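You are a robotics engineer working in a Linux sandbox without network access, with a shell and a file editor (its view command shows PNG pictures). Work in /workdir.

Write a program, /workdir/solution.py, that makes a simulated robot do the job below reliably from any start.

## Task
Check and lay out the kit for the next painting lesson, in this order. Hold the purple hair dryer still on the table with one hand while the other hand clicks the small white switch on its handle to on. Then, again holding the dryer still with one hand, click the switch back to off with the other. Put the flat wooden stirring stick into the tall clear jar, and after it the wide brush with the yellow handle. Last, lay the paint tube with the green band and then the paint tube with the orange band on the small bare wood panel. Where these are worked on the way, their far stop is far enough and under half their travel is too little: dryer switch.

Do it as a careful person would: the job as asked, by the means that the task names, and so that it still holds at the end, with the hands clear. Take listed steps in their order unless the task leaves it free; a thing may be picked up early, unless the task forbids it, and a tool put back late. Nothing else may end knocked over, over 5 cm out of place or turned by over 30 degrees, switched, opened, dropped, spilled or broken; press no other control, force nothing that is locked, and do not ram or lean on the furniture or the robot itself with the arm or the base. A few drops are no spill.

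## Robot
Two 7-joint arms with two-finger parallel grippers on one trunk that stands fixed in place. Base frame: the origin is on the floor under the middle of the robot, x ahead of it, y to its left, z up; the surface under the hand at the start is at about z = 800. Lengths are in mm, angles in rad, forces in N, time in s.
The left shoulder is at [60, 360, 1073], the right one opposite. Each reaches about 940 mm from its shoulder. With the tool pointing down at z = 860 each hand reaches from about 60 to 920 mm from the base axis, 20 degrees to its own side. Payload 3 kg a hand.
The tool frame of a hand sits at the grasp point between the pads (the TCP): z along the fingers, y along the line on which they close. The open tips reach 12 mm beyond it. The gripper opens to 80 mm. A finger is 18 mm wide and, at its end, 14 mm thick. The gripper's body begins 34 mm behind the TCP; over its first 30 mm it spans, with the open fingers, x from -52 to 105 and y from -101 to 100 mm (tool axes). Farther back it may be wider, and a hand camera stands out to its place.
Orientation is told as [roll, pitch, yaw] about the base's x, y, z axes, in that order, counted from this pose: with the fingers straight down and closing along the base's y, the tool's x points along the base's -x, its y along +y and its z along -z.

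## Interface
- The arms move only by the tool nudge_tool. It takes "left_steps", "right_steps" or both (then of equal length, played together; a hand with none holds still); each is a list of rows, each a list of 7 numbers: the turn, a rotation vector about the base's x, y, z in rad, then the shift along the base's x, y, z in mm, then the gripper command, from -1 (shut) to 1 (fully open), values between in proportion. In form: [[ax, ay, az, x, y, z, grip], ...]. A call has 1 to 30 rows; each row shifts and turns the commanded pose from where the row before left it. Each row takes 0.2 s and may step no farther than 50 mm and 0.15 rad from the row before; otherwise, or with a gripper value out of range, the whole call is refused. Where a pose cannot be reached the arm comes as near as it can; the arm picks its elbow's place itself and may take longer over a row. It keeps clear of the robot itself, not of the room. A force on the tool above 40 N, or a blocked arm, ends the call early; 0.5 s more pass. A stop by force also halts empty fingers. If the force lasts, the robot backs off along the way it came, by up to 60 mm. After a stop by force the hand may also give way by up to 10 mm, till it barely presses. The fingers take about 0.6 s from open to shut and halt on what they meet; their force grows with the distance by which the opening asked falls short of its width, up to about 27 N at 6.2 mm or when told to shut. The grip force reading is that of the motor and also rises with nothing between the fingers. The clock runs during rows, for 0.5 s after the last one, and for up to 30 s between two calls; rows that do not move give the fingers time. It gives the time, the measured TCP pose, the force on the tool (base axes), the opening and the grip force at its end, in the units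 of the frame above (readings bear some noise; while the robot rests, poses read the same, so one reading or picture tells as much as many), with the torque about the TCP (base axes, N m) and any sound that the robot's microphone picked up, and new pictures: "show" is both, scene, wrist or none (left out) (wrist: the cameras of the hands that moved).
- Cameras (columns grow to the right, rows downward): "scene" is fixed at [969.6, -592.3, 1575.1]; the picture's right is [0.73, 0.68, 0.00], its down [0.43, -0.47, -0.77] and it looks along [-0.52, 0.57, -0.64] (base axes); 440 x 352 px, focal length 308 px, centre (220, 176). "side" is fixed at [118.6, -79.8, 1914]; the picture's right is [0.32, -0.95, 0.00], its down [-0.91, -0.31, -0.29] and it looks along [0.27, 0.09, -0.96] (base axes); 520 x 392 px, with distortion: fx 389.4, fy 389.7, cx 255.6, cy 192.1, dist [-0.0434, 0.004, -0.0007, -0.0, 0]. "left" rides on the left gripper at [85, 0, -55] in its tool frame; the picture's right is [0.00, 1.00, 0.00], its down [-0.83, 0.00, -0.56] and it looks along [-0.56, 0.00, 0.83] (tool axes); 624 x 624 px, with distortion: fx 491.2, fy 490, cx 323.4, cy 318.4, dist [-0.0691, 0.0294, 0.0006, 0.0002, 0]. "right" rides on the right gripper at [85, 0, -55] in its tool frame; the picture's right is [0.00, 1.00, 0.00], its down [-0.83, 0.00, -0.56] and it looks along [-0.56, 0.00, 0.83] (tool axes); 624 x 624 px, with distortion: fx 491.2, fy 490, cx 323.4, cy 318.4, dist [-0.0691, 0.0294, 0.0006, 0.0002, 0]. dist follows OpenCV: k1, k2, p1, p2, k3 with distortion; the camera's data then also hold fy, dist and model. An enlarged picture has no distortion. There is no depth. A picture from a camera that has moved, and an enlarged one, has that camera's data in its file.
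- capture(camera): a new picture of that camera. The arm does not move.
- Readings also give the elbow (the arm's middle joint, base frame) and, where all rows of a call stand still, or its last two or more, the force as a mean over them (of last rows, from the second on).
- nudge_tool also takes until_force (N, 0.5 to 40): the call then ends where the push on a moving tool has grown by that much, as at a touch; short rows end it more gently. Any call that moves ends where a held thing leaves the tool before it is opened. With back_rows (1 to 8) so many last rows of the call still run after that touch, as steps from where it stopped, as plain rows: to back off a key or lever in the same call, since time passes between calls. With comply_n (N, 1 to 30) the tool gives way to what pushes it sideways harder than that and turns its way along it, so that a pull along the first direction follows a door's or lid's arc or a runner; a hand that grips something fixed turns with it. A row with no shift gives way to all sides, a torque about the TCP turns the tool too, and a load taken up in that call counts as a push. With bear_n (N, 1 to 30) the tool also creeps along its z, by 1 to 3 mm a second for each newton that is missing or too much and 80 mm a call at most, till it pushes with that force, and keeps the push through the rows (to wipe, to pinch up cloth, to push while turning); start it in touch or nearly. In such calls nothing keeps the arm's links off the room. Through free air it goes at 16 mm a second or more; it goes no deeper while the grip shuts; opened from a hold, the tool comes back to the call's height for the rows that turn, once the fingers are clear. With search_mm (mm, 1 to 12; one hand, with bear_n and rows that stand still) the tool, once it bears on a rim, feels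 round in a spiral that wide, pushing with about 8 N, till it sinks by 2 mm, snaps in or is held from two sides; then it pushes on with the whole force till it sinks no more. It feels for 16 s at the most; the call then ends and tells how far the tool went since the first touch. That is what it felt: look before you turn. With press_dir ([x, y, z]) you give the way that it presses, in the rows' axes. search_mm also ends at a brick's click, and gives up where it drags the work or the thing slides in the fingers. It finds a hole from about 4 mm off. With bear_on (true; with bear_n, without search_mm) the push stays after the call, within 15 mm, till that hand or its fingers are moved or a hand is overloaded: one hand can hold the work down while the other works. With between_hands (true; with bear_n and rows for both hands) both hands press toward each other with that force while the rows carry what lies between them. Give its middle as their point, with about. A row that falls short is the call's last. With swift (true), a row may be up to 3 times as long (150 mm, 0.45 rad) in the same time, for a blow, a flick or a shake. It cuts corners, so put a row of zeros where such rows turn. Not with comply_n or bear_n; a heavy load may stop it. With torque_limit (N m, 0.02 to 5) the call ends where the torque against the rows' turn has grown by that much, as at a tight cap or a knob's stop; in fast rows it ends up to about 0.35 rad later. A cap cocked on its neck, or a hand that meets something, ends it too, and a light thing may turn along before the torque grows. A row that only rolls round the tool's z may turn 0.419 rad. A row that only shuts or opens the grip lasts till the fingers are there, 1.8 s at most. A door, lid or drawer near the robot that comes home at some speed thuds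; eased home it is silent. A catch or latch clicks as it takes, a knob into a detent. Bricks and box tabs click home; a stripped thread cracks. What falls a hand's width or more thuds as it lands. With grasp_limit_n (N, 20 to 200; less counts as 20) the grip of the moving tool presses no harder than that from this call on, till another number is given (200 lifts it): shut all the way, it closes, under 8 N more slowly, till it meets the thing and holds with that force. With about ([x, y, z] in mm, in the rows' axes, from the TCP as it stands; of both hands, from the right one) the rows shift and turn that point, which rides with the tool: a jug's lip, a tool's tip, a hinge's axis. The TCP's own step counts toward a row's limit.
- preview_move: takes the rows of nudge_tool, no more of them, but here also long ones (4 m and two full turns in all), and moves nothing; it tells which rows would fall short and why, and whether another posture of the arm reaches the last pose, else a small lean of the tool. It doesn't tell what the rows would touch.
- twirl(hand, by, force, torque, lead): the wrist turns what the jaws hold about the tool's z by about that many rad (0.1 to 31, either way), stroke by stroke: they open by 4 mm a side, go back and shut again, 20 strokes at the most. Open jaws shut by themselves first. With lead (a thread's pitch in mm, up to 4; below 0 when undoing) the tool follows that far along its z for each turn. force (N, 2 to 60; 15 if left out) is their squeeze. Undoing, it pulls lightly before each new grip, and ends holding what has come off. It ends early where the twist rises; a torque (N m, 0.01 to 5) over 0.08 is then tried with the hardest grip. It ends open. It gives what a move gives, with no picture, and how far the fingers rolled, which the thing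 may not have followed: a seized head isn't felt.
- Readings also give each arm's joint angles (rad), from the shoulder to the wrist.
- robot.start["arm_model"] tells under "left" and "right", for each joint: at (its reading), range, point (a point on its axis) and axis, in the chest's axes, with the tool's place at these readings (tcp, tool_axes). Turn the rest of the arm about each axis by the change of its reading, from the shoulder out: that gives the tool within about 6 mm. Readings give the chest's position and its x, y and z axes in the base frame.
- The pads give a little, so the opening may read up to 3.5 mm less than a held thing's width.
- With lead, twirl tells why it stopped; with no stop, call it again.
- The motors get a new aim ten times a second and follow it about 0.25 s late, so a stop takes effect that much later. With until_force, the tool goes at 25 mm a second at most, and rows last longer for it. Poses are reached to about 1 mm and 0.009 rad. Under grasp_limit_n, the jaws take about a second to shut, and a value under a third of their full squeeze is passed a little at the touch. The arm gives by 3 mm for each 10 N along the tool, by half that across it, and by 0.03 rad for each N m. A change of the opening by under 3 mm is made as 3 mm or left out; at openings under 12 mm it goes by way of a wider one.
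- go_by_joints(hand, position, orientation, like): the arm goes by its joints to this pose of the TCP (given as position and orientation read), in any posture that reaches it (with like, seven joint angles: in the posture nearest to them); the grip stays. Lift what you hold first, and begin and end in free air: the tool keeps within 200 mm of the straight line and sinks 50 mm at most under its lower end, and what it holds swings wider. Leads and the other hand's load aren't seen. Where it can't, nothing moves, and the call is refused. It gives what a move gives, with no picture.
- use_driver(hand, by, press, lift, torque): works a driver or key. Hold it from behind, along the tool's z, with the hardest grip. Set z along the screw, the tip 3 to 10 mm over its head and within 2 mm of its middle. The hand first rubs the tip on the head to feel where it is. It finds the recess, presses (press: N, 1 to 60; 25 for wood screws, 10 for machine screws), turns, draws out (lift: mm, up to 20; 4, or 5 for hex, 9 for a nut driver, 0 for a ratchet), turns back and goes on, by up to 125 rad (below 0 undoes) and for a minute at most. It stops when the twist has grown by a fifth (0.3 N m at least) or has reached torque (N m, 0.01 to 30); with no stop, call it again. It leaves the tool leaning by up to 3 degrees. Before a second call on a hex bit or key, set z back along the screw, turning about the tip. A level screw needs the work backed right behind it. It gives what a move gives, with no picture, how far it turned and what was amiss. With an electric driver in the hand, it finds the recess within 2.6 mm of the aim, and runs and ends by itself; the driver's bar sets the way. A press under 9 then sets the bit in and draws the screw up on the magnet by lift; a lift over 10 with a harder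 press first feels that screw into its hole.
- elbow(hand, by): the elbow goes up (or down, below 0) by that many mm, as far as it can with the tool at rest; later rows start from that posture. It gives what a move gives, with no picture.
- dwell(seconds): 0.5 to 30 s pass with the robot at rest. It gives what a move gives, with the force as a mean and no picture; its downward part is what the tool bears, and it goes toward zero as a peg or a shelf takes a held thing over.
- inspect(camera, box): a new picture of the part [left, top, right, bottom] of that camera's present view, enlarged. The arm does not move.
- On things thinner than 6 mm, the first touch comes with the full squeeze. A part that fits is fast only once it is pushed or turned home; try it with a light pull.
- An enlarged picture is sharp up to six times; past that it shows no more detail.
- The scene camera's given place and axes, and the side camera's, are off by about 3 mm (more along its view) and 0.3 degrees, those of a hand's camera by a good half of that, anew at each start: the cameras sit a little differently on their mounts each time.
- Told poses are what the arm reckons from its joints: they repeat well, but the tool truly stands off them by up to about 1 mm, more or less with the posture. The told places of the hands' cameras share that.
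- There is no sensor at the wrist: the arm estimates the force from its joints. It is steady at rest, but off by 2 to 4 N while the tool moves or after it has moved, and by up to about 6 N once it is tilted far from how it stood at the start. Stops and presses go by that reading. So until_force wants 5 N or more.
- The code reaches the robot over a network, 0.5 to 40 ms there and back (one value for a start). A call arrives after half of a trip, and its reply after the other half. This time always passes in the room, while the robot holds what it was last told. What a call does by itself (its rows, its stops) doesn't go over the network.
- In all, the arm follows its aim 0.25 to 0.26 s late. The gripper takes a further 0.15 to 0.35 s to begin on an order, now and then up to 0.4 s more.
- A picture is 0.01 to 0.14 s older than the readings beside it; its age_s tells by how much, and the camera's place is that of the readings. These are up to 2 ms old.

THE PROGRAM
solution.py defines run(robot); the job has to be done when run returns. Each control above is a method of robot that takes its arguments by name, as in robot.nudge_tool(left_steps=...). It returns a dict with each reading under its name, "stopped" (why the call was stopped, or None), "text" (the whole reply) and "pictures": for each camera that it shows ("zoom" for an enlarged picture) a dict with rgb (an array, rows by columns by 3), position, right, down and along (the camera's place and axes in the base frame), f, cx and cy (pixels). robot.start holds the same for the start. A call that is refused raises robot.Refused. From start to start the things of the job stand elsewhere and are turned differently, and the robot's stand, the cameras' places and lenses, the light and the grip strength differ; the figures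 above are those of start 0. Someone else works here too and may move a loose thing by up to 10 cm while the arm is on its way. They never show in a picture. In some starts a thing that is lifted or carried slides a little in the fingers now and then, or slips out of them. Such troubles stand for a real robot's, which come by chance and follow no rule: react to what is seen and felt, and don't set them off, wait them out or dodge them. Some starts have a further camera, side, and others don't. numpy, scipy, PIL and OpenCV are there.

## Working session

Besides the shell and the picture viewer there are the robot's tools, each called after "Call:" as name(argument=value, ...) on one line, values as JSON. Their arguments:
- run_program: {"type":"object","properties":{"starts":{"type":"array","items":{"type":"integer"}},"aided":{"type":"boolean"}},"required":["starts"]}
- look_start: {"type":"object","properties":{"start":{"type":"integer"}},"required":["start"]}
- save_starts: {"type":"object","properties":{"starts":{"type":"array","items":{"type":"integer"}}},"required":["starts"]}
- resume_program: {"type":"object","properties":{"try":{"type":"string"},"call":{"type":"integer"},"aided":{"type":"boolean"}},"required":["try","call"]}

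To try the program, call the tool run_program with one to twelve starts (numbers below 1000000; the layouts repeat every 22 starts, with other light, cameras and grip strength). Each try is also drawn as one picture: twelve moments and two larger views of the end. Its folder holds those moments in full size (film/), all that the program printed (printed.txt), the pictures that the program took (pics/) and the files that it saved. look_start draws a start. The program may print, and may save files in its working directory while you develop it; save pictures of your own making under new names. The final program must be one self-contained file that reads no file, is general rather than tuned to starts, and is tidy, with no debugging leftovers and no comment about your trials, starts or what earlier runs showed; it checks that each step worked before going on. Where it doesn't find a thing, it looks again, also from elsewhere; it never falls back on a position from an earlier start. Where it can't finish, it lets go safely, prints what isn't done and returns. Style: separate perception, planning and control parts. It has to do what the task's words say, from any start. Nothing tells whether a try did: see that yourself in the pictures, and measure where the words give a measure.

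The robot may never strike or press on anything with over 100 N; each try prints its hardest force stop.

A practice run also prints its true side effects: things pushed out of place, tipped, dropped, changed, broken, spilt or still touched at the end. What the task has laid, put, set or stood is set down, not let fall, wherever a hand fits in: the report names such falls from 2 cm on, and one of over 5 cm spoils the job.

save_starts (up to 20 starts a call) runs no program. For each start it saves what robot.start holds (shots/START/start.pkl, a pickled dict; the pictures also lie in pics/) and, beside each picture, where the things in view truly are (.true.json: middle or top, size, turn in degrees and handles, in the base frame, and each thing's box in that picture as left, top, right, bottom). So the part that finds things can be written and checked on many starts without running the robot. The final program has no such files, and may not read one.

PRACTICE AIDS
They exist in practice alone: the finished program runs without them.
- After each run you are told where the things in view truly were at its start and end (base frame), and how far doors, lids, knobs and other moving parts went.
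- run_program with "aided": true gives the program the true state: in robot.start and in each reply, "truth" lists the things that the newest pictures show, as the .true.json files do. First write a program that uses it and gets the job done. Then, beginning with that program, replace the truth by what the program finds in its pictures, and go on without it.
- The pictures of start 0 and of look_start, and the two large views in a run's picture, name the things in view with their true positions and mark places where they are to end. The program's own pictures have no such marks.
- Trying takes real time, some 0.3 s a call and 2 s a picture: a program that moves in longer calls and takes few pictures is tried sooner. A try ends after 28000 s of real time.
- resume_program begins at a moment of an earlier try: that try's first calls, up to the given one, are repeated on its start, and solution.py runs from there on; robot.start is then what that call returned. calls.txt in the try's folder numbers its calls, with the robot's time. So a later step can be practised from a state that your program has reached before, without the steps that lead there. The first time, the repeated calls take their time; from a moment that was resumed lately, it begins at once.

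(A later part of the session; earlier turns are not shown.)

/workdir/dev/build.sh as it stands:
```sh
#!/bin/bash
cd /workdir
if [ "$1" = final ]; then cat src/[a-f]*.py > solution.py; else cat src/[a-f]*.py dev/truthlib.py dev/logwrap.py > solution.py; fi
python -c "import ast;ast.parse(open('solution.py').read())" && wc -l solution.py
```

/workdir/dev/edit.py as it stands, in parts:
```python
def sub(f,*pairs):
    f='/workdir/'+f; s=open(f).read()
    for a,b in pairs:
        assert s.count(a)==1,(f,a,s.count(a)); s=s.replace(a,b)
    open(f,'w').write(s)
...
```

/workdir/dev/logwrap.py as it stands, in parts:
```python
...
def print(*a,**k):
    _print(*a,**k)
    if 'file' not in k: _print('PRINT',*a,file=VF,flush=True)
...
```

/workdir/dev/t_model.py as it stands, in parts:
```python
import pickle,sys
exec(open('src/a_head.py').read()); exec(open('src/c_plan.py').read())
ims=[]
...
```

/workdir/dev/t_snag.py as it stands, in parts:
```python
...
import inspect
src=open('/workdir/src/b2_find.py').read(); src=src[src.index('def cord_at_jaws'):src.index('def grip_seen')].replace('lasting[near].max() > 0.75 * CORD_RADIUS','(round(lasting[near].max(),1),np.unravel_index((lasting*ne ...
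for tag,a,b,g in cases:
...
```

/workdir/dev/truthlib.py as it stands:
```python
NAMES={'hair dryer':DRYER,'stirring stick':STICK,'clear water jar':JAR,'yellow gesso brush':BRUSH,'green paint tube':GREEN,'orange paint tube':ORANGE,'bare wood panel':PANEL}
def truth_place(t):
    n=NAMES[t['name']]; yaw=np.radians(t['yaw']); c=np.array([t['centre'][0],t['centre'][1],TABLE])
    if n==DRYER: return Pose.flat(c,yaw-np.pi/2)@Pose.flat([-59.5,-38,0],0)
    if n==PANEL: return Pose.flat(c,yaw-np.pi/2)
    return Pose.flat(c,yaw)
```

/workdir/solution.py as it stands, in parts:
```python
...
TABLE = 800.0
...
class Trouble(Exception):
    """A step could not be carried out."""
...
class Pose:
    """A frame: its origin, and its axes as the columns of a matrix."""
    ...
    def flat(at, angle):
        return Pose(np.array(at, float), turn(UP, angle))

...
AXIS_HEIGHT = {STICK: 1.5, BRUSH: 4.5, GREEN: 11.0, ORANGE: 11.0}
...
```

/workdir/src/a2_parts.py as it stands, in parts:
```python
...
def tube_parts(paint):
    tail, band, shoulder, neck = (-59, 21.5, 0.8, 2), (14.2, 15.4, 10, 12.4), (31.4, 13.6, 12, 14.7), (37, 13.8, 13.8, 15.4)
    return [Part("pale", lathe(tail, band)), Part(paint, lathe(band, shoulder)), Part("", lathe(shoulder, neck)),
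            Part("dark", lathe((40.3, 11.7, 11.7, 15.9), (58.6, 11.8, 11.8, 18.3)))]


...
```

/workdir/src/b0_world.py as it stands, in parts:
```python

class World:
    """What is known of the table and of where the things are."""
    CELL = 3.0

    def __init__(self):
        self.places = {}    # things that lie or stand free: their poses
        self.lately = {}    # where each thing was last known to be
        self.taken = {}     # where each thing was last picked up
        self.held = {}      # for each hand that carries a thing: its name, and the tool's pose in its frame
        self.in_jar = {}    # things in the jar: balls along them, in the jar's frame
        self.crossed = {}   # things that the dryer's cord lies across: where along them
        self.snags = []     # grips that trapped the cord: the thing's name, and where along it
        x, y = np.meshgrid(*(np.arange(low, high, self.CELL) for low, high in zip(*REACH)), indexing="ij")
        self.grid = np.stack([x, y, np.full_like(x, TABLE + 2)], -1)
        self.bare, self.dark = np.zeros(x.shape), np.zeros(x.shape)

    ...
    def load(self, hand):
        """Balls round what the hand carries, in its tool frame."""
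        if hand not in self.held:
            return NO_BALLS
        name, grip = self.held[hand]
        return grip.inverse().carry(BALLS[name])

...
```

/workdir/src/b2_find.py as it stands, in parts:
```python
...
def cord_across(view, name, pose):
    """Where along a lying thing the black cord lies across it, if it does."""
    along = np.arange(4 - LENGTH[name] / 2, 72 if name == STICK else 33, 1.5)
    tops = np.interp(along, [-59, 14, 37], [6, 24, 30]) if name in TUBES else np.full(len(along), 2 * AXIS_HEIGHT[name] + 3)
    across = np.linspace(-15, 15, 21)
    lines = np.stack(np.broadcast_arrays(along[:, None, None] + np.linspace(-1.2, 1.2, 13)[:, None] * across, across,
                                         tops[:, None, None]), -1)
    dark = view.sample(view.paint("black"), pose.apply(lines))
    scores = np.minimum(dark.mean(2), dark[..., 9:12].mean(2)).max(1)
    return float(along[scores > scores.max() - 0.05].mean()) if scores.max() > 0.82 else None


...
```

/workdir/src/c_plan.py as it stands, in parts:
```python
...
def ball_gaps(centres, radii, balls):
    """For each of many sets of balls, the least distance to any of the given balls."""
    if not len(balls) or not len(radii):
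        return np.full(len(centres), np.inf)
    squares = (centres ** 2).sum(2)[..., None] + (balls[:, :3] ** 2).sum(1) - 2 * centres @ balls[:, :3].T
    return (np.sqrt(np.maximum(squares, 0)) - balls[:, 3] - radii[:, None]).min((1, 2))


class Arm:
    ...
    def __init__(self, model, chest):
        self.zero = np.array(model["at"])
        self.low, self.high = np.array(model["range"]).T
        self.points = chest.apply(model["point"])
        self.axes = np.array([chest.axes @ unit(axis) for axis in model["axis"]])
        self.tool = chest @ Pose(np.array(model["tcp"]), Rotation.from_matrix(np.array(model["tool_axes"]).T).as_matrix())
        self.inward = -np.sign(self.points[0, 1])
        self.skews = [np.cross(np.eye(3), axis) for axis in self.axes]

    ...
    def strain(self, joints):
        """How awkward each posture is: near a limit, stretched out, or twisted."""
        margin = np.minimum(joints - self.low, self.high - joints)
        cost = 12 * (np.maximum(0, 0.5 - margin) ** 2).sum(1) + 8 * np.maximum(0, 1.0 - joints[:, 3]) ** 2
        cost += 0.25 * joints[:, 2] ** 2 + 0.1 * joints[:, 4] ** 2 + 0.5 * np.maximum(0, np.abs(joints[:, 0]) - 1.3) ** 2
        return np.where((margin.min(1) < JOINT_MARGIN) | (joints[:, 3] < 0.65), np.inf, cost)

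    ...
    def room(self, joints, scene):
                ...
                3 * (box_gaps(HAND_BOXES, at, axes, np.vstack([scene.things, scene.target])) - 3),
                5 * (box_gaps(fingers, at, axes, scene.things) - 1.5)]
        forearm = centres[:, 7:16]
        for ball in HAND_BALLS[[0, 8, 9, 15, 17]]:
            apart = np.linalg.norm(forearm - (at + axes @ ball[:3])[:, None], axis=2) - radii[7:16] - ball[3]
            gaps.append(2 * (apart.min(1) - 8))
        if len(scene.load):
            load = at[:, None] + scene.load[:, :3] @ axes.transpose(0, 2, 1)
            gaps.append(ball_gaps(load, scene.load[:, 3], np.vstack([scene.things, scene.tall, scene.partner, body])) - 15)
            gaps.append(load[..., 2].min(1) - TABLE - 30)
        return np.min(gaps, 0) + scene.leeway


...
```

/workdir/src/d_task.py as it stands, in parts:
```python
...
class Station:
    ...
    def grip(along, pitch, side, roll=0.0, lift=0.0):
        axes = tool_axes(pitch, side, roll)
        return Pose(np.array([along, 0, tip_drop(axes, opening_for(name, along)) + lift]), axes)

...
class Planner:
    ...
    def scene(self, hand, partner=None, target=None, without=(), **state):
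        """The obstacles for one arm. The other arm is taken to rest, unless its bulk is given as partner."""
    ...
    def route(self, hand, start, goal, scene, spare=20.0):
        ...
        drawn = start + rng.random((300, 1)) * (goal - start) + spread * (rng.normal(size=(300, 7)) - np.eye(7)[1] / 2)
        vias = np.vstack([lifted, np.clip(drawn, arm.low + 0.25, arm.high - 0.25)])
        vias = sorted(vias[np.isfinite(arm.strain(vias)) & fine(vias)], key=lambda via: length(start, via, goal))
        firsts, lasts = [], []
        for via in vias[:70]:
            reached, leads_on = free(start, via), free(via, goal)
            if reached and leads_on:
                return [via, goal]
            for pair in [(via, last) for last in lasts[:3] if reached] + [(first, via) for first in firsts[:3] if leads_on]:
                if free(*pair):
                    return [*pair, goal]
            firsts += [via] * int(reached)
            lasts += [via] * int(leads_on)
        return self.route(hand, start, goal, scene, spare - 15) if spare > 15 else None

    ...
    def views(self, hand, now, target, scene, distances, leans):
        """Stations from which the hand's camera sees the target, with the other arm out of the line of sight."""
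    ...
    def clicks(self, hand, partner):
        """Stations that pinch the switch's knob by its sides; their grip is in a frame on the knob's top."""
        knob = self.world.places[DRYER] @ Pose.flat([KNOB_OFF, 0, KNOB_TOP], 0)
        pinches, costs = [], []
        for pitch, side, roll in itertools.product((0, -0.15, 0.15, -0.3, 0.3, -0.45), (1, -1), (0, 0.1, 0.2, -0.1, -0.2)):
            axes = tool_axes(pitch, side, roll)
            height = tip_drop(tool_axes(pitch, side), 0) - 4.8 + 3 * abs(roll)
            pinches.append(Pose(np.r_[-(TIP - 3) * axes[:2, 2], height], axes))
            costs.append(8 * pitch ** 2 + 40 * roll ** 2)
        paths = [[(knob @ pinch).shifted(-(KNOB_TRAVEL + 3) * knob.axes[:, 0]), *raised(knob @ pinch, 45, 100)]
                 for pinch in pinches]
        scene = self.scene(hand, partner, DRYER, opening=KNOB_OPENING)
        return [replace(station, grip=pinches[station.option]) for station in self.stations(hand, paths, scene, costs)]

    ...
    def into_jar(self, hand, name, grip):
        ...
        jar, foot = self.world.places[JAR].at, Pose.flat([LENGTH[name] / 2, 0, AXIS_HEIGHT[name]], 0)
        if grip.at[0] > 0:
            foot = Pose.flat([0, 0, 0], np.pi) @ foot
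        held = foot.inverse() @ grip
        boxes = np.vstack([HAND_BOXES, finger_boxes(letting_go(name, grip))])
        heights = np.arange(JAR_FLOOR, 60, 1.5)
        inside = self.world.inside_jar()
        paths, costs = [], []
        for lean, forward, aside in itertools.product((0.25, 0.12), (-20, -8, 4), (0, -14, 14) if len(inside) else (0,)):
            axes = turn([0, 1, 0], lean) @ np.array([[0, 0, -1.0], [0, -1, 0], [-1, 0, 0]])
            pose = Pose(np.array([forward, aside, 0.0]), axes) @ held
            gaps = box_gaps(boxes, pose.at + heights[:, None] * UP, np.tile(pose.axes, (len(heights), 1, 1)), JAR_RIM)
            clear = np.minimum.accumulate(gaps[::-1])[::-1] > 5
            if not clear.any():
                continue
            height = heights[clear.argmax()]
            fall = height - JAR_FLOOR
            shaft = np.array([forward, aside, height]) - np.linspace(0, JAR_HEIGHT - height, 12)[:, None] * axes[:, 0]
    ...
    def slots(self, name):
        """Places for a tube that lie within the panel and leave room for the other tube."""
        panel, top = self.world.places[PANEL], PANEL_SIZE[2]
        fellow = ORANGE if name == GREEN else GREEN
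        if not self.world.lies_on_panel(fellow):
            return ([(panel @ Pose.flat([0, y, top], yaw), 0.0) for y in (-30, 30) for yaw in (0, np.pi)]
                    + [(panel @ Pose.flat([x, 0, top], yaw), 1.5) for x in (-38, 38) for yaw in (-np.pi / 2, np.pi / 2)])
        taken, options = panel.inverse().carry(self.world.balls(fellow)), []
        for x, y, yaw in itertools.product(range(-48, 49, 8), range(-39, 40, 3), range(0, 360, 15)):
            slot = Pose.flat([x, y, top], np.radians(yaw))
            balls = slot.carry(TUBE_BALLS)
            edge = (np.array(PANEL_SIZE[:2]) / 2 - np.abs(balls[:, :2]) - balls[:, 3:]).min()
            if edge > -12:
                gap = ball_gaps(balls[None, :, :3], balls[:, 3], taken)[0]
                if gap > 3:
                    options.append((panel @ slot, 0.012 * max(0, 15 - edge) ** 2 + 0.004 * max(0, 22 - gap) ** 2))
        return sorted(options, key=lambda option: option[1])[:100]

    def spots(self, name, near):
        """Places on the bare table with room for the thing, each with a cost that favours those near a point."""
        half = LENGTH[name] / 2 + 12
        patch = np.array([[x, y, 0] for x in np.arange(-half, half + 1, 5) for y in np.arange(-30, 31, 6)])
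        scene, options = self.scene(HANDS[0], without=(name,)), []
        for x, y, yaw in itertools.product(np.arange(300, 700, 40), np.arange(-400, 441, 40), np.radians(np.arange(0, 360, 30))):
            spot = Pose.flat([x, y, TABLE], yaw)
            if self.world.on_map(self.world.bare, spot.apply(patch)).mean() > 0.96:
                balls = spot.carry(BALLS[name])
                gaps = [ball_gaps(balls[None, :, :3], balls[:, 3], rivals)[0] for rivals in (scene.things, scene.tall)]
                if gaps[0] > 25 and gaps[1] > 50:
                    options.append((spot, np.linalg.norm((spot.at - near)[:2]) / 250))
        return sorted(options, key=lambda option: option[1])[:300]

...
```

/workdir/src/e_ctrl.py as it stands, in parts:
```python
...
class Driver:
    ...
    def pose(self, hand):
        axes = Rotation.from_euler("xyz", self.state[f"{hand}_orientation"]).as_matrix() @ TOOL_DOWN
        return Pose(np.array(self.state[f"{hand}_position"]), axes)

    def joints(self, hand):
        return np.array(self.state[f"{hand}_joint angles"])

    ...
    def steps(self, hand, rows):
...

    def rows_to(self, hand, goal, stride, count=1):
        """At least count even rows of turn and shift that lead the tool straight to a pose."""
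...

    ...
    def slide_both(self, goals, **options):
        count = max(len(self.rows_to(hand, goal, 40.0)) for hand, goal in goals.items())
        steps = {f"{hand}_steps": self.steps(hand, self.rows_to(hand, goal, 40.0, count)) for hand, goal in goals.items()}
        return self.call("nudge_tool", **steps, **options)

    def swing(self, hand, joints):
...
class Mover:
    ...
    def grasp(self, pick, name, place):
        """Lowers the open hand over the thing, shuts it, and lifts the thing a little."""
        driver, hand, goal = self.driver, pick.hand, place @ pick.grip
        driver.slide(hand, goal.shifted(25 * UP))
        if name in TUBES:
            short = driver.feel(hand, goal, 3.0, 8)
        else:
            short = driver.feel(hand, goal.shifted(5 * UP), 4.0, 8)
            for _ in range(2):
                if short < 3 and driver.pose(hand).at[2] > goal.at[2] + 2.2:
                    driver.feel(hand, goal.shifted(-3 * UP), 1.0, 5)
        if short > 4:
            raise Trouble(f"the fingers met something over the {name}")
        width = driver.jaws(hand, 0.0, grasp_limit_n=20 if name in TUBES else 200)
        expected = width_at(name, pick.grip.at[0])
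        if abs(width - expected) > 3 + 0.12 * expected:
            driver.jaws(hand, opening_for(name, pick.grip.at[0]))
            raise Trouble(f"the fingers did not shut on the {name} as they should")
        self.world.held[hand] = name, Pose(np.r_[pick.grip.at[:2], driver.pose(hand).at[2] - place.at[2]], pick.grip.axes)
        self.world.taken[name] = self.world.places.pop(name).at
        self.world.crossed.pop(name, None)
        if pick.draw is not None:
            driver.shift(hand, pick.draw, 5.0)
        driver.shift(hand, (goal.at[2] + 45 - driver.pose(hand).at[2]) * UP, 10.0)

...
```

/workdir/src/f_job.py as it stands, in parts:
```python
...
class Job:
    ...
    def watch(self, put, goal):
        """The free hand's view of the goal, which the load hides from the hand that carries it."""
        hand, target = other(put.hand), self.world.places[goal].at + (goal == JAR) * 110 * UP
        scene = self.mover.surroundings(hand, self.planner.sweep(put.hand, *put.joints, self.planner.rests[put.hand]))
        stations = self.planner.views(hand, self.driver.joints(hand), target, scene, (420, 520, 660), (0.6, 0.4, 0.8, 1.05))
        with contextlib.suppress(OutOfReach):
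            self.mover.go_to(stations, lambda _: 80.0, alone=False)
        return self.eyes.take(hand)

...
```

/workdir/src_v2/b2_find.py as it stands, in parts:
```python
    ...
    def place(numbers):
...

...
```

Call:
run_program(starts=[110000,110013,110014,110015,110016,110017], aided=true)

```text
start 110000: the program ran to its end; ended at 336 s after 197 calls; force stops 0; side effects: none; picture: runs/021_start110000/film.png
truly, at the start (base frame, mm): hair dryer middle [590.0, -194.0, 835.0], turned 90.0 degrees; dryer switch middle [599.0, -232.0, 855.0], slid to 0.0 (shut 0.0, open 13.0); stirring stick middle [490.0, 97.0, 801.0], turned 146.0 degrees; clear water jar middle [434.0, 282.0, 885.0], turned 23.0 degrees; yellow gesso brush middle [369.0, -176.0, 805.0], turned 10.0 degrees; green paint tube middle [324.0, -249.0, 809.0], turned 7.0 degrees; bare wood panel middle [700.0, -50.0, 804.0], turned 90.0 degrees; orange paint tube middle [777.0, -177.0, 810.0], turned -159.0 degrees; hair dryer cord middle [465.0, -416.0, 807.0]
truly, at the end (base frame, mm): hair dryer middle [590.0, -194.0, 835.0], turned 90.0 degrees; dryer switch middle [599.0, -232.0, 855.0], slid to 0.0 (shut 0.0, open 13.0); stirring stick middle [405.0, 280.0, 878.0], turned 6.0 degrees; clear water jar middle [434.0, 282.0, 885.0], turned 23.0 degrees; yellow gesso brush middle [418.0, 283.0, 898.0], turned -2.0 degrees; green paint tube middle [701.0, -80.0, 818.0], turned -180.0 degrees; bare wood panel middle [700.0, -50.0, 804.0], turned 90.0 degrees; orange paint tube middle [703.0, -19.0, 819.0], turned 0.0 degrees
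truly, parts that move: dryer switch slides from 0 (shut) to 13 (open) mm: 0 at the start, 0 to 13 on the way, 0 at the end
FAULT drop mid stirring stick [ 521.4  109.8 1064.9] @ 52
Trouble while trying to put the stirring stick into the jar: the stirring stick slipped out of the left hand
seek stirring stick True @ 63
FAULT goal jar by 64 turn 0.00 @107
seek jar True @ 112
FAULT early green paint tube by 33 turn 0.06 @135
seek green paint tube True @ 141
FAULT goal wood panel by 92 turn -0.15 @177
seek wood panel False @ 179
seek wood panel True @ 184
Done.

start 110013: the program ran to its end; ended at 366 s after 227 calls; force stops 0; side effects: none; picture: runs/021_start110013/film.png
truly, at the start (base frame, mm): hair dryer middle [540.0, -194.0, 835.0], turned 90.0 degrees; dryer switch middle [549.0, -232.0, 855.0], slid to 0.0 (shut 0.0, open 13.0); stirring stick middle [408.0, -85.0, 801.0], turned -61.0 degrees; clear water jar middle [375.0, 230.0, 885.0], turned -152.0 degrees; yellow gesso brush middle [270.0, 20.0, 805.0], turned 90.0 degrees; green paint tube middle [271.0, -158.0, 809.0], turned -63.0 degrees; bare wood panel middle [650.0, -50.0, 804.0], turned 90.0 degrees; orange paint tube middle [762.0, -241.0, 810.0], turned -38.0 degrees; hair dryer cord middle [415.0, -416.0, 807.0]
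truly, at the end (base frame, mm): hair dryer middle [540.0, -195.0, 835.0], turned 89.0 degrees; dryer switch middle [549.0, -233.0, 855.0], slid to 0.0 (shut 0.0, open 13.0); stirring stick middle [385.0, 254.0, 877.0], turned -114.0 degrees; clear water jar middle [375.0, 230.0, 885.0], turned -152.0 degrees; yellow gesso brush middle [361.0, 235.0, 898.0], turned -23.0 degrees; green paint tube middle [649.0, -18.0, 818.0], turned -1.0 degrees; bare wood panel middle [650.0, -50.0, 804.0], turned 90.0 degrees; orange paint tube middle [650.0, -80.0, 819.0], turned -179.0 degrees
truly, parts that move: dryer switch slides from 0 (shut) to 13 (open) mm: 0 at the start, 0 to 13 on the way, 0 at the end
FAULT early hair dryer by 27 turn -0.10 @2
FAULT goal jar by 81 turn 0.00 @56
seek jar True @ 62
FAULT drop mid brush [ 321.9   17.4 1037.5] @ 93
Trouble while trying to put the brush into the jar: the brush slipped out of the left hand
seek brush True @ 104
grip x-70 z14 p0.30 r0.00 s+1 -> x-77 z13 p0.32 r0.00 s+1 @ 123
FAULT drop mid green paint tube [ 486.3 -141.   942.5] @ 153
Trouble while trying to put the green paint tube on the wood panel: the green paint tube slipped out of the left hand
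seek green paint tube False @ 160
seek green paint tube False @ 162
seek green paint tube False @ 164
seek green paint tube True @ 166
FAULT late orange paint tube by 45 turn -0.30 @198
Trouble while trying to put the orange paint tube on the wood panel: the fingers met something over the orange paint tube
Done.

start 110014: the program ran to its end; ended at 378 s after 229 calls; force stops 0; side effects: none; picture: runs/021_start110014/film.png
truly, at the start (base frame, mm): hair dryer middle [456.0, -46.0, 833.0], turned 170.0 degrees; stirring stick middle [344.0, -135.0, 801.0], turned -88.0 degrees; clear water jar middle [446.0, 217.0, 885.0], turned 26.0 degrees; yellow gesso brush middle [340.0, 205.0, 805.0], turned -92.0 degrees; green paint tube middle [268.0, -175.0, 809.0], turned 25.0 degrees; bare wood panel middle [748.0, 9.0, 804.0], turned -87.0 degrees; orange paint tube middle [799.0, -144.0, 810.0], turned 139.0 degrees
truly, at the end (base frame, mm): hair dryer middle [455.0, -45.0, 833.0], turned 171.0 degrees; dryer switch middle [494.0, -41.0, 852.0], slid to -0.0 (shut 0.0, open 13.0); stirring stick middle [423.0, 224.0, 878.0], turned -165.0 degrees; clear water jar middle [451.0, 229.0, 885.0], turned 28.0 degrees; yellow gesso brush middle [439.0, 235.0, 897.0], turned -26.0 degrees; green paint tube middle [750.0, -21.0, 818.0], turned -176.0 degrees; bare wood panel middle [748.0, 9.0, 804.0], turned -87.0 degrees; orange paint tube middle [746.0, 39.0, 819.0], turned -177.0 degrees
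truly, parts that move: dryer switch slides from 0 (shut) to 13 (open) mm: -0 at the start, -0 to 13 on the way, -0 at the end
FAULT goal jar by 66 turn -0.00 @51
seek jar True @ 58
grip x-65 z14 p0.70 r0.00 s+1 -> x-66 z17 p0.76 r0.00 s+1 @ 58
grip x-66 z17 p0.76 r0.00 s+1 -> x-69 z17 p0.81 r0.00 s+1 @ 67
FAULT late brush by 39 turn 0.28 @86
Trouble while trying to put the brush into the jar: the fingers did not shut on the brush as they should
seek brush False @ 97
seek brush True @ 102
FAULT drop mid green paint tube [ 521.1 -121.4  944.7] @ 148
Trouble while trying to put the green paint tube on the wood panel: the green paint tube slipped out of the left hand
seek green paint tube True @ 155
seek green paint tube True @ 159
FAULT drop start orange paint tube [ 785.3 -131.2  947.8] @ 197
Trouble while trying to put the orange paint tube on the wood panel: the orange paint tube slipped out of the right hand
seek orange paint tube True @ 204
Done.

start 110015: the program ran to its end; ended at 347 s after 215 calls; force stops 0; side effects: none; picture: runs/021_start110015/film.png
truly, at the start (base frame, mm): hair dryer middle [640.0, -144.0, 835.0], turned 90.0 degrees; dryer switch middle [649.0, -182.0, 855.0], slid to 0.0 (shut 0.0, open 13.0); stirring stick middle [424.0, 9.0, 801.0], turned 162.0 degrees; clear water jar middle [519.0, 232.0, 885.0], turned -32.0 degrees; yellow gesso brush middle [400.0, 155.0, 805.0], turned -97.0 degrees; green paint tube middle [466.0, -88.0, 809.0], turned 32.0 degrees; bare wood panel middle [750.0, 0.0, 804.0], turned 90.0 degrees; orange paint tube middle [840.0, -164.0, 810.0], turned 121.0 degrees
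truly, at the end (base frame, mm): hair dryer middle [638.0, -144.0, 835.0], turned 90.0 degrees; dryer switch middle [647.0, -182.0, 855.0], slid to 0.0 (shut 0.0, open 13.0); stirring stick middle [499.0, 245.0, 877.0], turned -32.0 degrees; clear water jar middle [519.0, 232.0, 885.0], turned -32.0 degrees; yellow gesso brush middle [505.0, 231.0, 898.0], turned -180.0 degrees; green paint tube middle [751.0, -30.0, 818.0], turned 180.0 degrees; bare wood panel middle [750.0, 0.0, 804.0], turned 90.0 degrees; orange paint tube middle [749.0, 32.0, 819.0], turned 179.0 degrees
truly, parts that move: dryer switch slides from 0 (shut) to 13 (open) mm: 0 at the start, 0 to 13 on the way, 0 at the end
FAULT early hair dryer by 95 turn -0.34 @2
seek hair dryer True @ 7
FAULT goal jar by 60 turn -0.00 @57
seek jar True @ 65
FAULT late brush by 57 turn -0.27 @91
Trouble while trying to put the brush into the jar: the fingers did not shut on the brush as they should
seek brush True @ 99
FAULT drop mid green paint tube [631.4 -48.9 944.1] @ 144
Trouble while trying to put the green paint tube on the wood panel: the green paint tube slipped out of the left hand
seek green paint tube True @ 151
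FAULT late orange paint tube by 53 turn 0.15 @184
Trouble while trying to put the orange paint tube on the wood panel: the fingers met something over the orange paint tube
seek orange paint tube True @ 190
Done.

start 110016: the program ran to its end; ended at 376 s after 232 calls; force stops 0; side effects: none; picture: runs/021_start110016/film.png
truly, at the start (base frame, mm): hair dryer middle [590.0, -94.0, 835.0], turned 90.0 degrees; dryer switch middle [599.0, -132.0, 855.0], slid to 0.0 (shut 0.0, open 13.0); stirring stick middle [411.0, 198.0, 801.0], turned 82.0 degrees; clear water jar middle [437.0, 373.0, 885.0], turned 38.0 degrees; yellow gesso brush middle [297.0, 182.0, 805.0], turned -86.0 degrees; green paint tube middle [388.0, -100.0, 809.0], turned -29.0 degrees; bare wood panel middle [700.0, 50.0, 804.0], turned 90.0 degrees; orange paint tube middle [742.0, -167.0, 812.0], turned 97.0 degrees; hair dryer cord middle [455.0, -319.0, 807.0]
truly, at the end (base frame, mm): hair dryer middle [597.0, -94.0, 835.0], turned 90.0 degrees; dryer switch middle [607.0, -132.0, 855.0], slid to 0.0 (shut 0.0, open 13.0); stirring stick middle [412.0, 361.0, 878.0], turned 33.0 degrees; clear water jar middle [437.0, 373.0, 885.0], turned 38.0 degrees; yellow gesso brush middle [434.0, 388.0, 898.0], turned -72.0 degrees; green paint tube middle [704.0, 81.0, 818.0], turned -180.0 degrees; bare wood panel middle [700.0, 50.0, 804.0], turned 90.0 degrees; orange paint tube middle [700.0, 21.0, 819.0], turned -1.0 degrees
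truly, parts that move: dryer switch slides from 0 (shut) to 13 (open) mm: 0 at the start, 0 to 13 on the way, 0 at the end
FAULT early hair dryer by 56 turn -0.16 @2
FAULT drop start stirring stick [401.3 132.9 945.1] @ 55
Trouble while trying to put the stirring stick into the jar: the stirring stick slipped out of the left hand
seek stirring stick True @ 66
grip x-65 z16 p0.70 r0.00 s+1 -> x-68 z14 p0.80 r0.00 s+1 @ 87
FAULT early brush by 70 turn 0.26 @99
seek brush True @ 102
FAULT early green paint tube by 81 turn -0.01 @134
seek green paint tube True @ 137
Trouble while trying to put the orange paint tube on the wood panel: the cord came along with the orange paint tube
FAULT drop start orange paint tube [ 743.4 -160.6  947.4] @ 195
Trouble while trying to put the orange paint tube on the wood panel: the orange paint tube slipped out of the right hand
seek orange paint tube False @ 202
seek orange paint tube True @ 204
Done.

start 110017: the program ran to its end; ended at 285 s after 172 calls; force stops 0; side effects: none; picture: runs/021_start110017/film.png
truly, at the start (base frame, mm): hair dryer middle [444.0, -186.0, 835.0], turned -177.0 degrees; dryer switch middle [481.0, -174.0, 855.0], slid to 0.0 (shut 0.0, open 13.0); stirring stick middle [393.0, 13.0, 801.0], turned 160.0 degrees; clear water jar middle [345.0, 239.0, 885.0], turned 153.0 degrees; yellow gesso brush middle [254.0, -19.0, 805.0], turned 108.0 degrees; green paint tube middle [264.0, -229.0, 809.0], turned 36.0 degrees; bare wood panel middle [650.0, -50.0, 804.0], turned 90.0 degrees; orange paint tube middle [838.0, -335.0, 810.0], turned 22.0 degrees
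truly, at the end (base frame, mm): hair dryer middle [444.0, -186.0, 835.0], turned -177.0 degrees; dryer switch middle [482.0, -175.0, 855.0], slid to 0.0 (shut 0.0, open 13.0); stirring stick middle [317.0, 243.0, 878.0], turned 156.0 degrees; clear water jar middle [345.0, 239.0, 885.0], turned 153.0 degrees; yellow gesso brush middle [332.0, 248.0, 898.0], turned -22.0 degrees; green paint tube middle [669.0, -21.0, 818.0], turned 178.0 degrees; bare wood panel middle [650.0, -50.0, 804.0], turned 90.0 degrees; orange paint tube middle [651.0, -78.0, 819.0], turned -15.0 degrees
truly, parts that move: dryer switch slides from 0 (shut) to 13 (open) mm: 0 at the start, 0 to 13 on the way, 0 at the end
FAULT early stirring stick by 41 turn -0.30 @38
seek stirring stick False @ 47
seek stirring stick True @ 51
FAULT goal jar by 36 turn 0.00 @93
seek jar True @ 99
FAULT late green paint tube by 19 turn -0.02 @120
FAULT goal wood panel by 66 turn 0.15 @153
Done.
```

```bash
cd /workdir && python - <<'EOF'
import pickle
L=pickle.load(open('runs/021_start110014/log.pkl','rb'))
last=None
for i,(c,a,r,w) in enumerate(L):
    for t in r.get('truth') or []:
        if t['name']=='clear water jar' and t['centre']!=last: print(i+1,t['centre']); last=t['centre']
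EOF
sed -n '/\[50\]/,/\[103\]/p' runs/021_start110014/verbose.txt | cut -c1-170 | grep -v "^> \(go_to\|find\|view_of\|nearby\|confirm\)"
```

```text
1 [446.0, 217.0, 885.0]
87 [449.0, 229.0, 885.0]
92 [450.0, 229.0, 885.0]
93 [451.0, 229.0, 885.0]
  [50] 82.5 nudge left p=[345.7, -201.8, 858.8] F=[-0.3, 0.1, 2.5] w=14.6 
  [51] 83.6 nudge left p=[345.8, -201.6, 944.7] F=[-1.0, -2.4, 2.1] w=14.6 
PRINT FAULT goal jar by 66 turn -0.00 @51
> put left
  [52] 87.9 go_by left p=[542.7, 251.8, 1170.5] F=[-2.7, -1.9, 2.6] w=14.6 
  [53] 89.2 go_by left p=[492.1, 259.8, 1135.6] F=[-0.5, -1.5, 1.2] w=14.6 
< go_to left cost 3.5 [488.1 260.  968. ]  0.1s
  [54] capture left
> watch jar
  [55] 90.9 nudge right p=[300.4, -369.8, 1453.3] F=[0.0, 1.1, -0.9] w=79.8 
  [56] 92.7 go_by right p=[453.9, -136.0, 1303.0] F=[0.7, -1.5, -0.4] w=79.8 
  [57] 94.5 go_by right p=[252.2, 159.0, 1106.1] F=[-0.6, 0.5, -0.1] w=79.8 
< go_to right cost 1.8 [ 252.2  159.1 1106.7]  0.0s
  [58] capture right
    saw jar [447.3 215.5 800. ] 0 q0.68 sh1.00 err [ 0.5 -1.9] -26.0 
    SEEK jar True
PRINT seek jar True @ 58
    saw brush [339.3 204.8 800. ] -93 q0.99 sh0.82 err [ 0.2 -0.6] -0.7 
< confirm True 1.7s
    GRIP x-65 z14 p0.70 r0.00 s+1 -> x-66 z17 p0.76 r0.00 s+1 [ 478.3  260.  1068.6] [[482.0, 260.0, 1068.0]] [[0.97, 0.65], [0.81, 0.79]]
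PRINT grip x-65 z14 p0.70 r0.00 s+1 -> x-66 z17 p0.76 r0.00 s+1 @ 58
< nearby None 0.0s
  [59] 101.3 go_by left p=[300.1, 370.5, 1453.4] F=[-0.2, -1.0, 2.6] w=14.6 
  [60] 103.4 go_by right p=[475.0, 187.4, 1136.9] F=[-3.1, 3.6, 0.4] w=79.8 
< go_to right cost 0.5 [ 475.1  187.7 1136.7]  0.0s
  [61] capture right
    saw jar [445.8 217.  800. ] 0 q0.90 sh1.00 err [-0.2  0.1] -26.0 
    saw brush [339.5 205.2 800. ] -92 q1.00 sh1.00 err [-0.2 -0.5] -0.3 
  [62] 106.5 go_by right p=[300.1, -370.0, 1453.3] F=[-0.2, 1.6, -0.6] w=79.8 
  [63] 111.1 go_by left p=[444.4, 217.0, 1136.4] F=[-0.3, 0.2, 3.3] w=14.6 
< go_to left cost 3.1 [440.6 217.  967.7]  0.0s
  [64] capture left
> watch jar
  [65] 113.4 go_by right p=[364.9, -20.6, 1230.7] F=[-0.2, -0.7, 0.4] w=79.8 
  [66] 114.8 go_by right p=[253.9, 138.4, 1166.0] F=[0.3, 0.2, 0.1] w=79.8 
< go_to right cost 1.5 [ 254.6  137.8 1165.8]  0.1s
  [67] capture right
    saw jar [444.8 216.5 800. ] 0 q0.67 sh0.95 err [-1.3  0.1] -26.0 
    saw brush [339.4 205.  800. ] -93 q0.99 sh1.00 err [-0.  -0.6] -0.6 
< confirm True 0.2s
    GRIP x-66 z17 p0.76 r0.00 s+1 -> x-69 z17 p0.81 r0.00 s+1 [ 431.9  217.6 1066.8] [[434.0, 218.0, 1066.0]] [[0.97, 0.67], [0.92, 0.8]]
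PRINT grip x-66 z17 p0.76 r0.00 s+1 -> x-69 z17 p0.81 r0.00 s+1 @ 67
< nearby left cost 1.9 [439.4 216.5 966.1]  0.0s
> stand_in_jar left
  [68] 116.1 nudge left p=[443.8, 216.6, 1139.6] F=[-1.0, -0.1, 2.3] w=14.6 
  [69] 122.6 nudge left p=[440.2, 216.5, 992.5] F=[-0.3, -2.1, 3.0] w=14.6 
  [70] 123.7 nudge left p=[440.7, 216.3, 978.6] F=[-1.0, -0.3, 3.1] w=14.6 
  [71] 126.0 nudge left p=[439.3, 216.1, 965.0] F=[-0.5, 0.1, 3.7] w=14.6 
JUMP 72 stirring stick [433.0, 217.0, 893.0] 179.0 [418.0, 213.0, 878.0] -167.0
  [72] 127.2 nudge left p=[439.3, 216.1, 964.9] F=[-0.6, -0.2, 3.1] w=25.5 
  [73] 128.9 nudge left p=[463.3, 216.3, 1047.5] F=[-0.8, -1.4, 2.3] w=25.5 
  [74] 129.8 nudge left p=[463.6, 216.8, 1107.8] F=[-1.3, -1.9, 1.7] w=25.5 
  [75] 131.6 go_by right p=[402.9, -140.9, 1218.2] F=[1.7, 1.5, 0.7] w=79.8 
  [76] 133.4 go_by right p=[300.3, -370.0, 1453.1] F=[-0.5, 0.3, 0.1] w=79.8 
> is_in_place stirring stick
  [77] 135.1 nudge left p=[463.4, 216.1, 1107.7] F=[-1.3, -1.6, 2.3] w=79.8 
  [78] 137.6 go_by left p=[429.1, 201.4, 1120.3] F=[-0.9, 0.9, 2.4] w=79.8 
< go_to left cost 0.6 [ 429.6  201.3 1120.4]  0.0s
  [79] capture left
    saw jar [445.8 216.5 800. ] 0 q0.85 sh1.00 err [-0.4 -0.4] -26.0 
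    saw brush [339.6 206.  800. ] -92 q1.00 sh0.96 err [-1.  -0.4] -0.2 
< is_in_place True 0.5s
> take brush
  [80] 139.5 nudge left p=[429.4, 201.5, 1120.4] F=[-0.8, 0.9, 2.4] w=46.8 
  [81] 141.1 go_by left p=[332.2, 158.9, 961.4] F=[-1.6, -1.0, 3.9] w=46.8 
  [82] 142.4 go_by left p=[336.9, 136.5, 943.4] F=[-0.3, -0.1, 4.9] w=46.8 
< go_to left cost 1.7 [336.9 137.  813.4] x69 z13 p-0.70 r0.00 s-1 0.1s
  [83] capture left
    saw brush [340.2 203.8 800. ] -93 q0.99 sh1.00 err [1.2 0.3] -0.6 
< confirm True 0.2s
< nearby left cost 1.6 [337.1 134.9 813.4] x69 z13 p-0.70 r0.00 s-1 0.0s
  [84] 143.5 nudge left p=[336.5, 135.8, 943.0] F=[-1.1, -0.4, 4.6] w=46.8 
  [85] 144.6 nudge left p=[337.4, 134.5, 858.4] F=[-0.8, 0.5, 2.5] w=46.8 
  [86] capture left
    saw brush [340.3 203.7 800. ] -93 q0.98 sh0.86 err [1.3 0.3] -0.7 
< confirm True 0.2s
PRINT FAULT late brush by 39 turn 0.28 @86
> grasp brush
JUMP 87 stirring stick [418.0, 213.0, 878.0] -167.0 [421.0, 224.0, 878.0] -166.0
JUMP 87 clear water jar [446.0, 217.0, 885.0] 26.0 [449.0, 229.0, 885.0] 27.0
  [87] 146.0 nudge left p=[341.3, 172.5, 838.6] F=[1.6, -1.6, 5.1] w=46.8 
  [88] 147.8 nudge left p=[340.5, 172.5, 818.3] F=[-0.1, -1.8, 4.5] w=46.8 
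  [89] 149.4 nudge left p=[340.6, 172.3, 814.7] F=[-0.5, -1.1, 3.6] w=46.8 stopped in row 5 (left hand): the force on the tool changed by as much as was asked; the comman
JUMP 90 yellow gesso brush [340.0, 205.0, 805.0] -92.0 [333.0, 203.0, 806.0] -75.0
  [90] 150.7 nudge left p=[340.5, 172.3, 814.7] F=[-0.7, -1.2, 3.5] w=8.1 
  [91] 151.8 nudge left p=[340.5, 172.3, 814.7] F=[-0.8, -1.1, 3.5] w=47.0 
PRINT Trouble while trying to put the brush into the jar: the fingers did not shut on the brush as they should
> recover
  [92] 154.0 nudge left p=[339.7, 172.8, 930.0] F=[-2.8, -0.8, 3.2] w=47.0 
> take brush
  [93] 157.2 go_by left p=[300.5, 370.3, 1452.9] F=[-1.5, -1.9, 2.7] w=47.0 
  [94] 160.5 nudge right p=[300.4, -370.1, 1453.1] F=[-3.0, 0.1, 0.3] w=28.0 
  [95] 162.8 go_by right p=[443.0, 114.7, 1252.0] F=[-0.5, 0.2, -2.0] w=28.0 
  [96] 164.5 go_by right p=[305.1, 317.5, 941.4] F=[0.0, 1.5, -0.3] w=28.0 
< go_to right cost 0.6 [305.7 317.2 812.1] x-80 z12 p0.10 r0.00 s+1 0.1s
  [97] capture right
    SEEK brush False
PRINT seek brush False @ 97
> recover
  [98] 168.6 go_by right p=[476.9, -17.6, 1342.9] F=[0.6, 1.7, -1.2] w=28.0 
  [99] 170.3 go_by right p=[300.2, -370.2, 1452.5] F=[1.2, 0.4, -2.2] w=28.0 
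  [100] 172.2 nudge left p=[300.0, 369.7, 1452.8] F=[-1.2, -1.5, 2.7] w=80.1 
  [101] 174.2 go_by left p=[360.9, 223.9, 1036.9] F=[-1.3, -4.2, 2.8] w=80.1 
< go_to left cost 0.3 [ 360.8  224.4 1036.7]  0.1s
  [102] capture left
    saw brush [333.7 203.4 800. ] -76 q0.98 sh1.00 err [-0.2  0.8] 0.4 
    SEEK brush True
PRINT seek brush True @ 102
< confirm False 2.1s
  [103] 177.4 go_by left p=[299.6, 370.6, 1453.0] F=[-0.3, -0.1, 3.0] w=80.1 
```

```bash
cd /workdir && cp -r src src_v5 && dev/build.sh final && python - <<'EOF'
import ast,collections,re
s=open('solution.py').read(); t=ast.parse(s)
uses=collections.Counter()
for n in ast.walk(t):
    if isinstance(n,ast.Name) and isinstance(n.ctx,ast.Load): uses[n.id]+=1
    if isinstance(n,ast.Attribute) and isinstance(n.ctx,ast.Load): uses[n.attr]+=1
for n in ast.walk(t):
    if isinstance(n,(ast.FunctionDef,ast.ClassDef)) and not uses[n.name] and not n.name.startswith('__'): print('unused def',n.name)
    if isinstance(n,ast.Name) and isinstance(n.ctx,ast.Store) and not uses[n.id] and n.id!='_': print('unused name',n.id,n.lineno)
    if isinstance(n,ast.Attribute) and isinstance(n.ctx,ast.Store) and not uses[n.attr]: print('unused attr',n.attr,n.lineno)
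    if isinstance(n,(ast.Import,ast.ImportFrom)):
        for a in n.names:
            if not uses[a.asname or a.name]: print('unused import',a.name)
for f in ast.walk(t):
    if isinstance(f,ast.FunctionDef):
        loads={n.id for n in ast.walk(f) if isinstance(n,ast.Name) and isinstance(n.ctx,ast.Load)}
        for a in f.args.args:
            if a.arg not in loads and a.arg!='self': print('unused arg',f.name,a.arg)
        for n in ast.walk(f):
            if isinstance(n,ast.Name) and isinstance(n.ctx,ast.Store) and n.id not in loads and n.id!='_': print('unused local',f.name,n.id)
for i,l in enumerate(s.split('\n'),1):
    if len(l)>120: print(i,len(l),l.strip()[:60])
print([ (i,l) for i,l in enumerate(s.split('\n'),1) if re.search(r'truth|open\(|pickle|start \d|trial run|debug',l)])
EOF
```

```text
2068 solution.py
unused local lying_guesses score
unused local lying_guesses score
192 124 tail, band, shoulder, neck = (-59, 21.5, 0.8, 2), (14.2, 15.
687 124 tops = np.interp(along, [-59, 14, 37], [6, 24, 30]) if name 
934 122 self.tool = chest @ Pose(np.array(model["tcp"]), Rotation.fr
990 121 cost += 0.25 * joints[:, 2] ** 2 + 0.1 * joints[:, 4] ** 2 +
1042 123 gaps.append(ball_gaps(load, scene.load[:, 3], np.vstack([sce
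1244 124 for pair in [(via, last) for last in lasts[:3] if reached] +
1301 123 for pitch, side, roll in itertools.product((0, -0.15, 0.15, 
1382 121 for lean, forward, aside in itertools.product((0.25, 0.12), 
1421 121 + [(panel @ Pose.flat([x, 0, top], yaw), 1.5) for x in (-38,
1438 129 for x, y, yaw in itertools.product(np.arange(300, 700, 40), 
1589 122 steps = {f"{hand}_steps": self.steps(hand, self.rows_to(hand
1686 122 self.world.held[hand] = name, Pose(np.r_[pick.grip.at[:2], d
1882 124 stations = self.planner.views(hand, self.driver.joints(hand)
[]
```

```bash
cd /workdir && cat > /tmp/e.py <<'EOF'
exec(open('dev/edit.py').read())
sub('src/a2_parts.py',("""    tail, band, shoulder, neck = (-59, 21.5, 0.8, 2), (14.2, 15.4, 10, 12.4), (31.4, 13.6, 12, 14.7), (37, 13.8, 13.8, 15.4)
""","""    tail, band = (-59, 21.5, 0.8, 2), (14.2, 15.4, 10, 12.4)
    shoulder, neck = (31.4, 13.6, 12, 14.7), (37, 13.8, 13.8, 15.4)
"""))
sub('src/b0_world.py',('''class World:''','''class Places(dict):
    """The poses of things, by name. A thing may drop out when a look finds its place empty."""

    def __missing__(self, name):
        raise Trouble(f"the {name} has left its place")


class World:'''),
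("""        self.places = {}    # things that lie or stand free: their poses
        self.lately = {}    # where each thing was last known to be
        self.taken = {}     # where each thing was last picked up
        self.held = {}      # for each hand that carries a thing: its name, and the tool's pose in its frame
        self.in_jar = {}    # things in the jar: balls along them, in the jar's frame
        self.crossed = {}   # things that the dryer's cord lies across: where along them
        self.snags = []     # grips that trapped the cord: the thing's name, and where along it
""","""        self.places = Places()  # things that lie or stand free
        self.lately = {}        # where each thing was last known to be
        self.taken = {}         # where each thing was last picked up
        self.held = {}          # for each hand that carries a thing: its name, and the tool's pose in its frame
        self.in_jar = {}        # things in the jar: balls along them, in the jar's frame
        self.crossed = {}       # things that the dryer's cord lies across: where along them
        self.snags = []         # grips that trapped the cord: the thing's name, and where along it
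"""))
sub('src/b2_find.py',("""    tops = np.interp(along, [-59, 14, 37], [6, 24, 30]) if name in TUBES else np.full(len(along), 2 * AXIS_HEIGHT[name] + 3)
""","""    tops = np.interp(along, [-59, 14, 37], [6, 24, 30] if name in TUBES else [2 * AXIS_HEIGHT[name] + 3] * 3)
"""))
sub('src/c_plan.py',("""        self.tool = chest @ Pose(np.array(model["tcp"]), Rotation.from_matrix(np.array(model["tool_axes"]).T).as_matrix())
""","""        squared = Rotation.from_matrix(np.array(model["tool_axes"]).T).as_matrix()
        self.tool = chest @ Pose(np.array(model["tcp"]), squared)
"""),
("""        cost += 0.25 * joints[:, 2] ** 2 + 0.1 * joints[:, 4] ** 2 + 0.5 * np.maximum(0, np.abs(joints[:, 0]) - 1.3) ** 2
""","""        cost += 0.25 * joints[:, 2] ** 2 + 0.1 * joints[:, 4] ** 2
        cost += 0.5 * np.maximum(0, np.abs(joints[:, 0]) - 1.3) ** 2
"""),
("""            gaps.append(ball_gaps(load, scene.load[:, 3], np.vstack([scene.things, scene.tall, scene.partner, body])) - 15)
            gaps.append(load[..., 2].min(1) - TABLE - 30)
""","""            everything = np.vstack([scene.things, scene.tall, scene.partner, body])
            gaps += [ball_gaps(load, scene.load[:, 3], everything) - 15, load[..., 2].min(1) - TABLE - 30]
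"""))
sub('src/d_task.py',("""            for pair in [(via, last) for last in lasts[:3] if reached] + [(first, via) for first in firsts[:3] if leads_on]:
""","""            onward = [(via, last) for last in lasts[:3] if reached]
            for pair in onward + [(first, via) for first in firsts[:3] if leads_on]:
"""),
("""        for pitch, side, roll in itertools.product((0, -0.15, 0.15, -0.3, 0.3, -0.45), (1, -1), (0, 0.1, 0.2, -0.1, -0.2)):
""","""        for pitch, side, roll in itertools.product(
                (0, -0.15, 0.15, -0.3, 0.3, -0.45), (1, -1), (0, 0.1, 0.2, -0.1, -0.2)):
"""),
("""        for lean, forward, aside in itertools.product((0.25, 0.12), (-20, -8, 4), (0, -14, 14) if len(inside) else (0,)):
""","""        asides = (0, -14, 14) if len(inside) else (0,)
        for lean, forward, aside in itertools.product((0.25, 0.12), (-20, -8, 4), asides):
"""),
("""            return ([(panel @ Pose.flat([0, y, top], yaw), 0.0) for y in (-30, 30) for yaw in (0, np.pi)]
                    + [(panel @ Pose.flat([x, 0, top], yaw), 1.5) for x in (-38, 38) for yaw in (-np.pi / 2, np.pi / 2)])
""","""            along = [Pose.flat([0, y, top], yaw) for y in (-30, 30) for yaw in (0, np.pi)]
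            across = [Pose.flat([x, 0, top], yaw) for x in (-38, 38) for yaw in (-np.pi / 2, np.pi / 2)]
            return [(panel @ slot, 0.0) for slot in along] + [(panel @ slot, 1.5) for slot in across]
"""),
("""        for x, y, yaw in itertools.product(np.arange(300, 700, 40), np.arange(-400, 441, 40), np.radians(np.arange(0, 360, 30))):
            spot = Pose.flat([x, y, TABLE], yaw)
""","""        for x, y, yaw in itertools.product(range(300, 700, 40), range(-400, 441, 40), range(0, 360, 30)):
            spot = Pose.flat([x, y, TABLE], np.radians(yaw))
"""))
sub('src/e_ctrl.py',("""        steps = {f"{hand}_steps": self.steps(hand, self.rows_to(hand, goal, 40.0, count)) for hand, goal in goals.items()}
""","""        steps = {f"{hand}_steps": self.steps(hand, self.rows_to(hand, goal, 40.0, count))
                 for hand, goal in goals.items()}
"""),
("""        self.world.held[hand] = name, Pose(np.r_[pick.grip.at[:2], driver.pose(hand).at[2] - place.at[2]], pick.grip.axes)
""","""        height = driver.pose(hand).at[2] - place.at[2]
        self.world.held[hand] = name, Pose(np.r_[pick.grip.at[:2], height], pick.grip.axes)
"""))
sub('src/f_job.py',("""        stations = self.planner.views(hand, self.driver.joints(hand), target, scene, (420, 520, 660), (0.6, 0.4, 0.8, 1.05))
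""","""        stations = self.planner.views(hand, self.driver.joints(hand), target, scene,
                                      (420, 520, 660), (0.6, 0.4, 0.8, 1.05))
"""))
EOF
python /tmp/e.py && dev/build.sh final && awk 'length>120{print FILENAME": "FNR": "length}' solution.py; python -c "import solution" && grep -n "print(" solution.py
```

```text
2085 solution.py
1803:        print("Not done: " + "; ".join(title for title, *_ in steps) if steps else "Done.")
1813:                print(f"Trouble while trying to {title}: {trouble}")
2072:                print(f"Unsure: {lost}, but it was let go in its place.")
```

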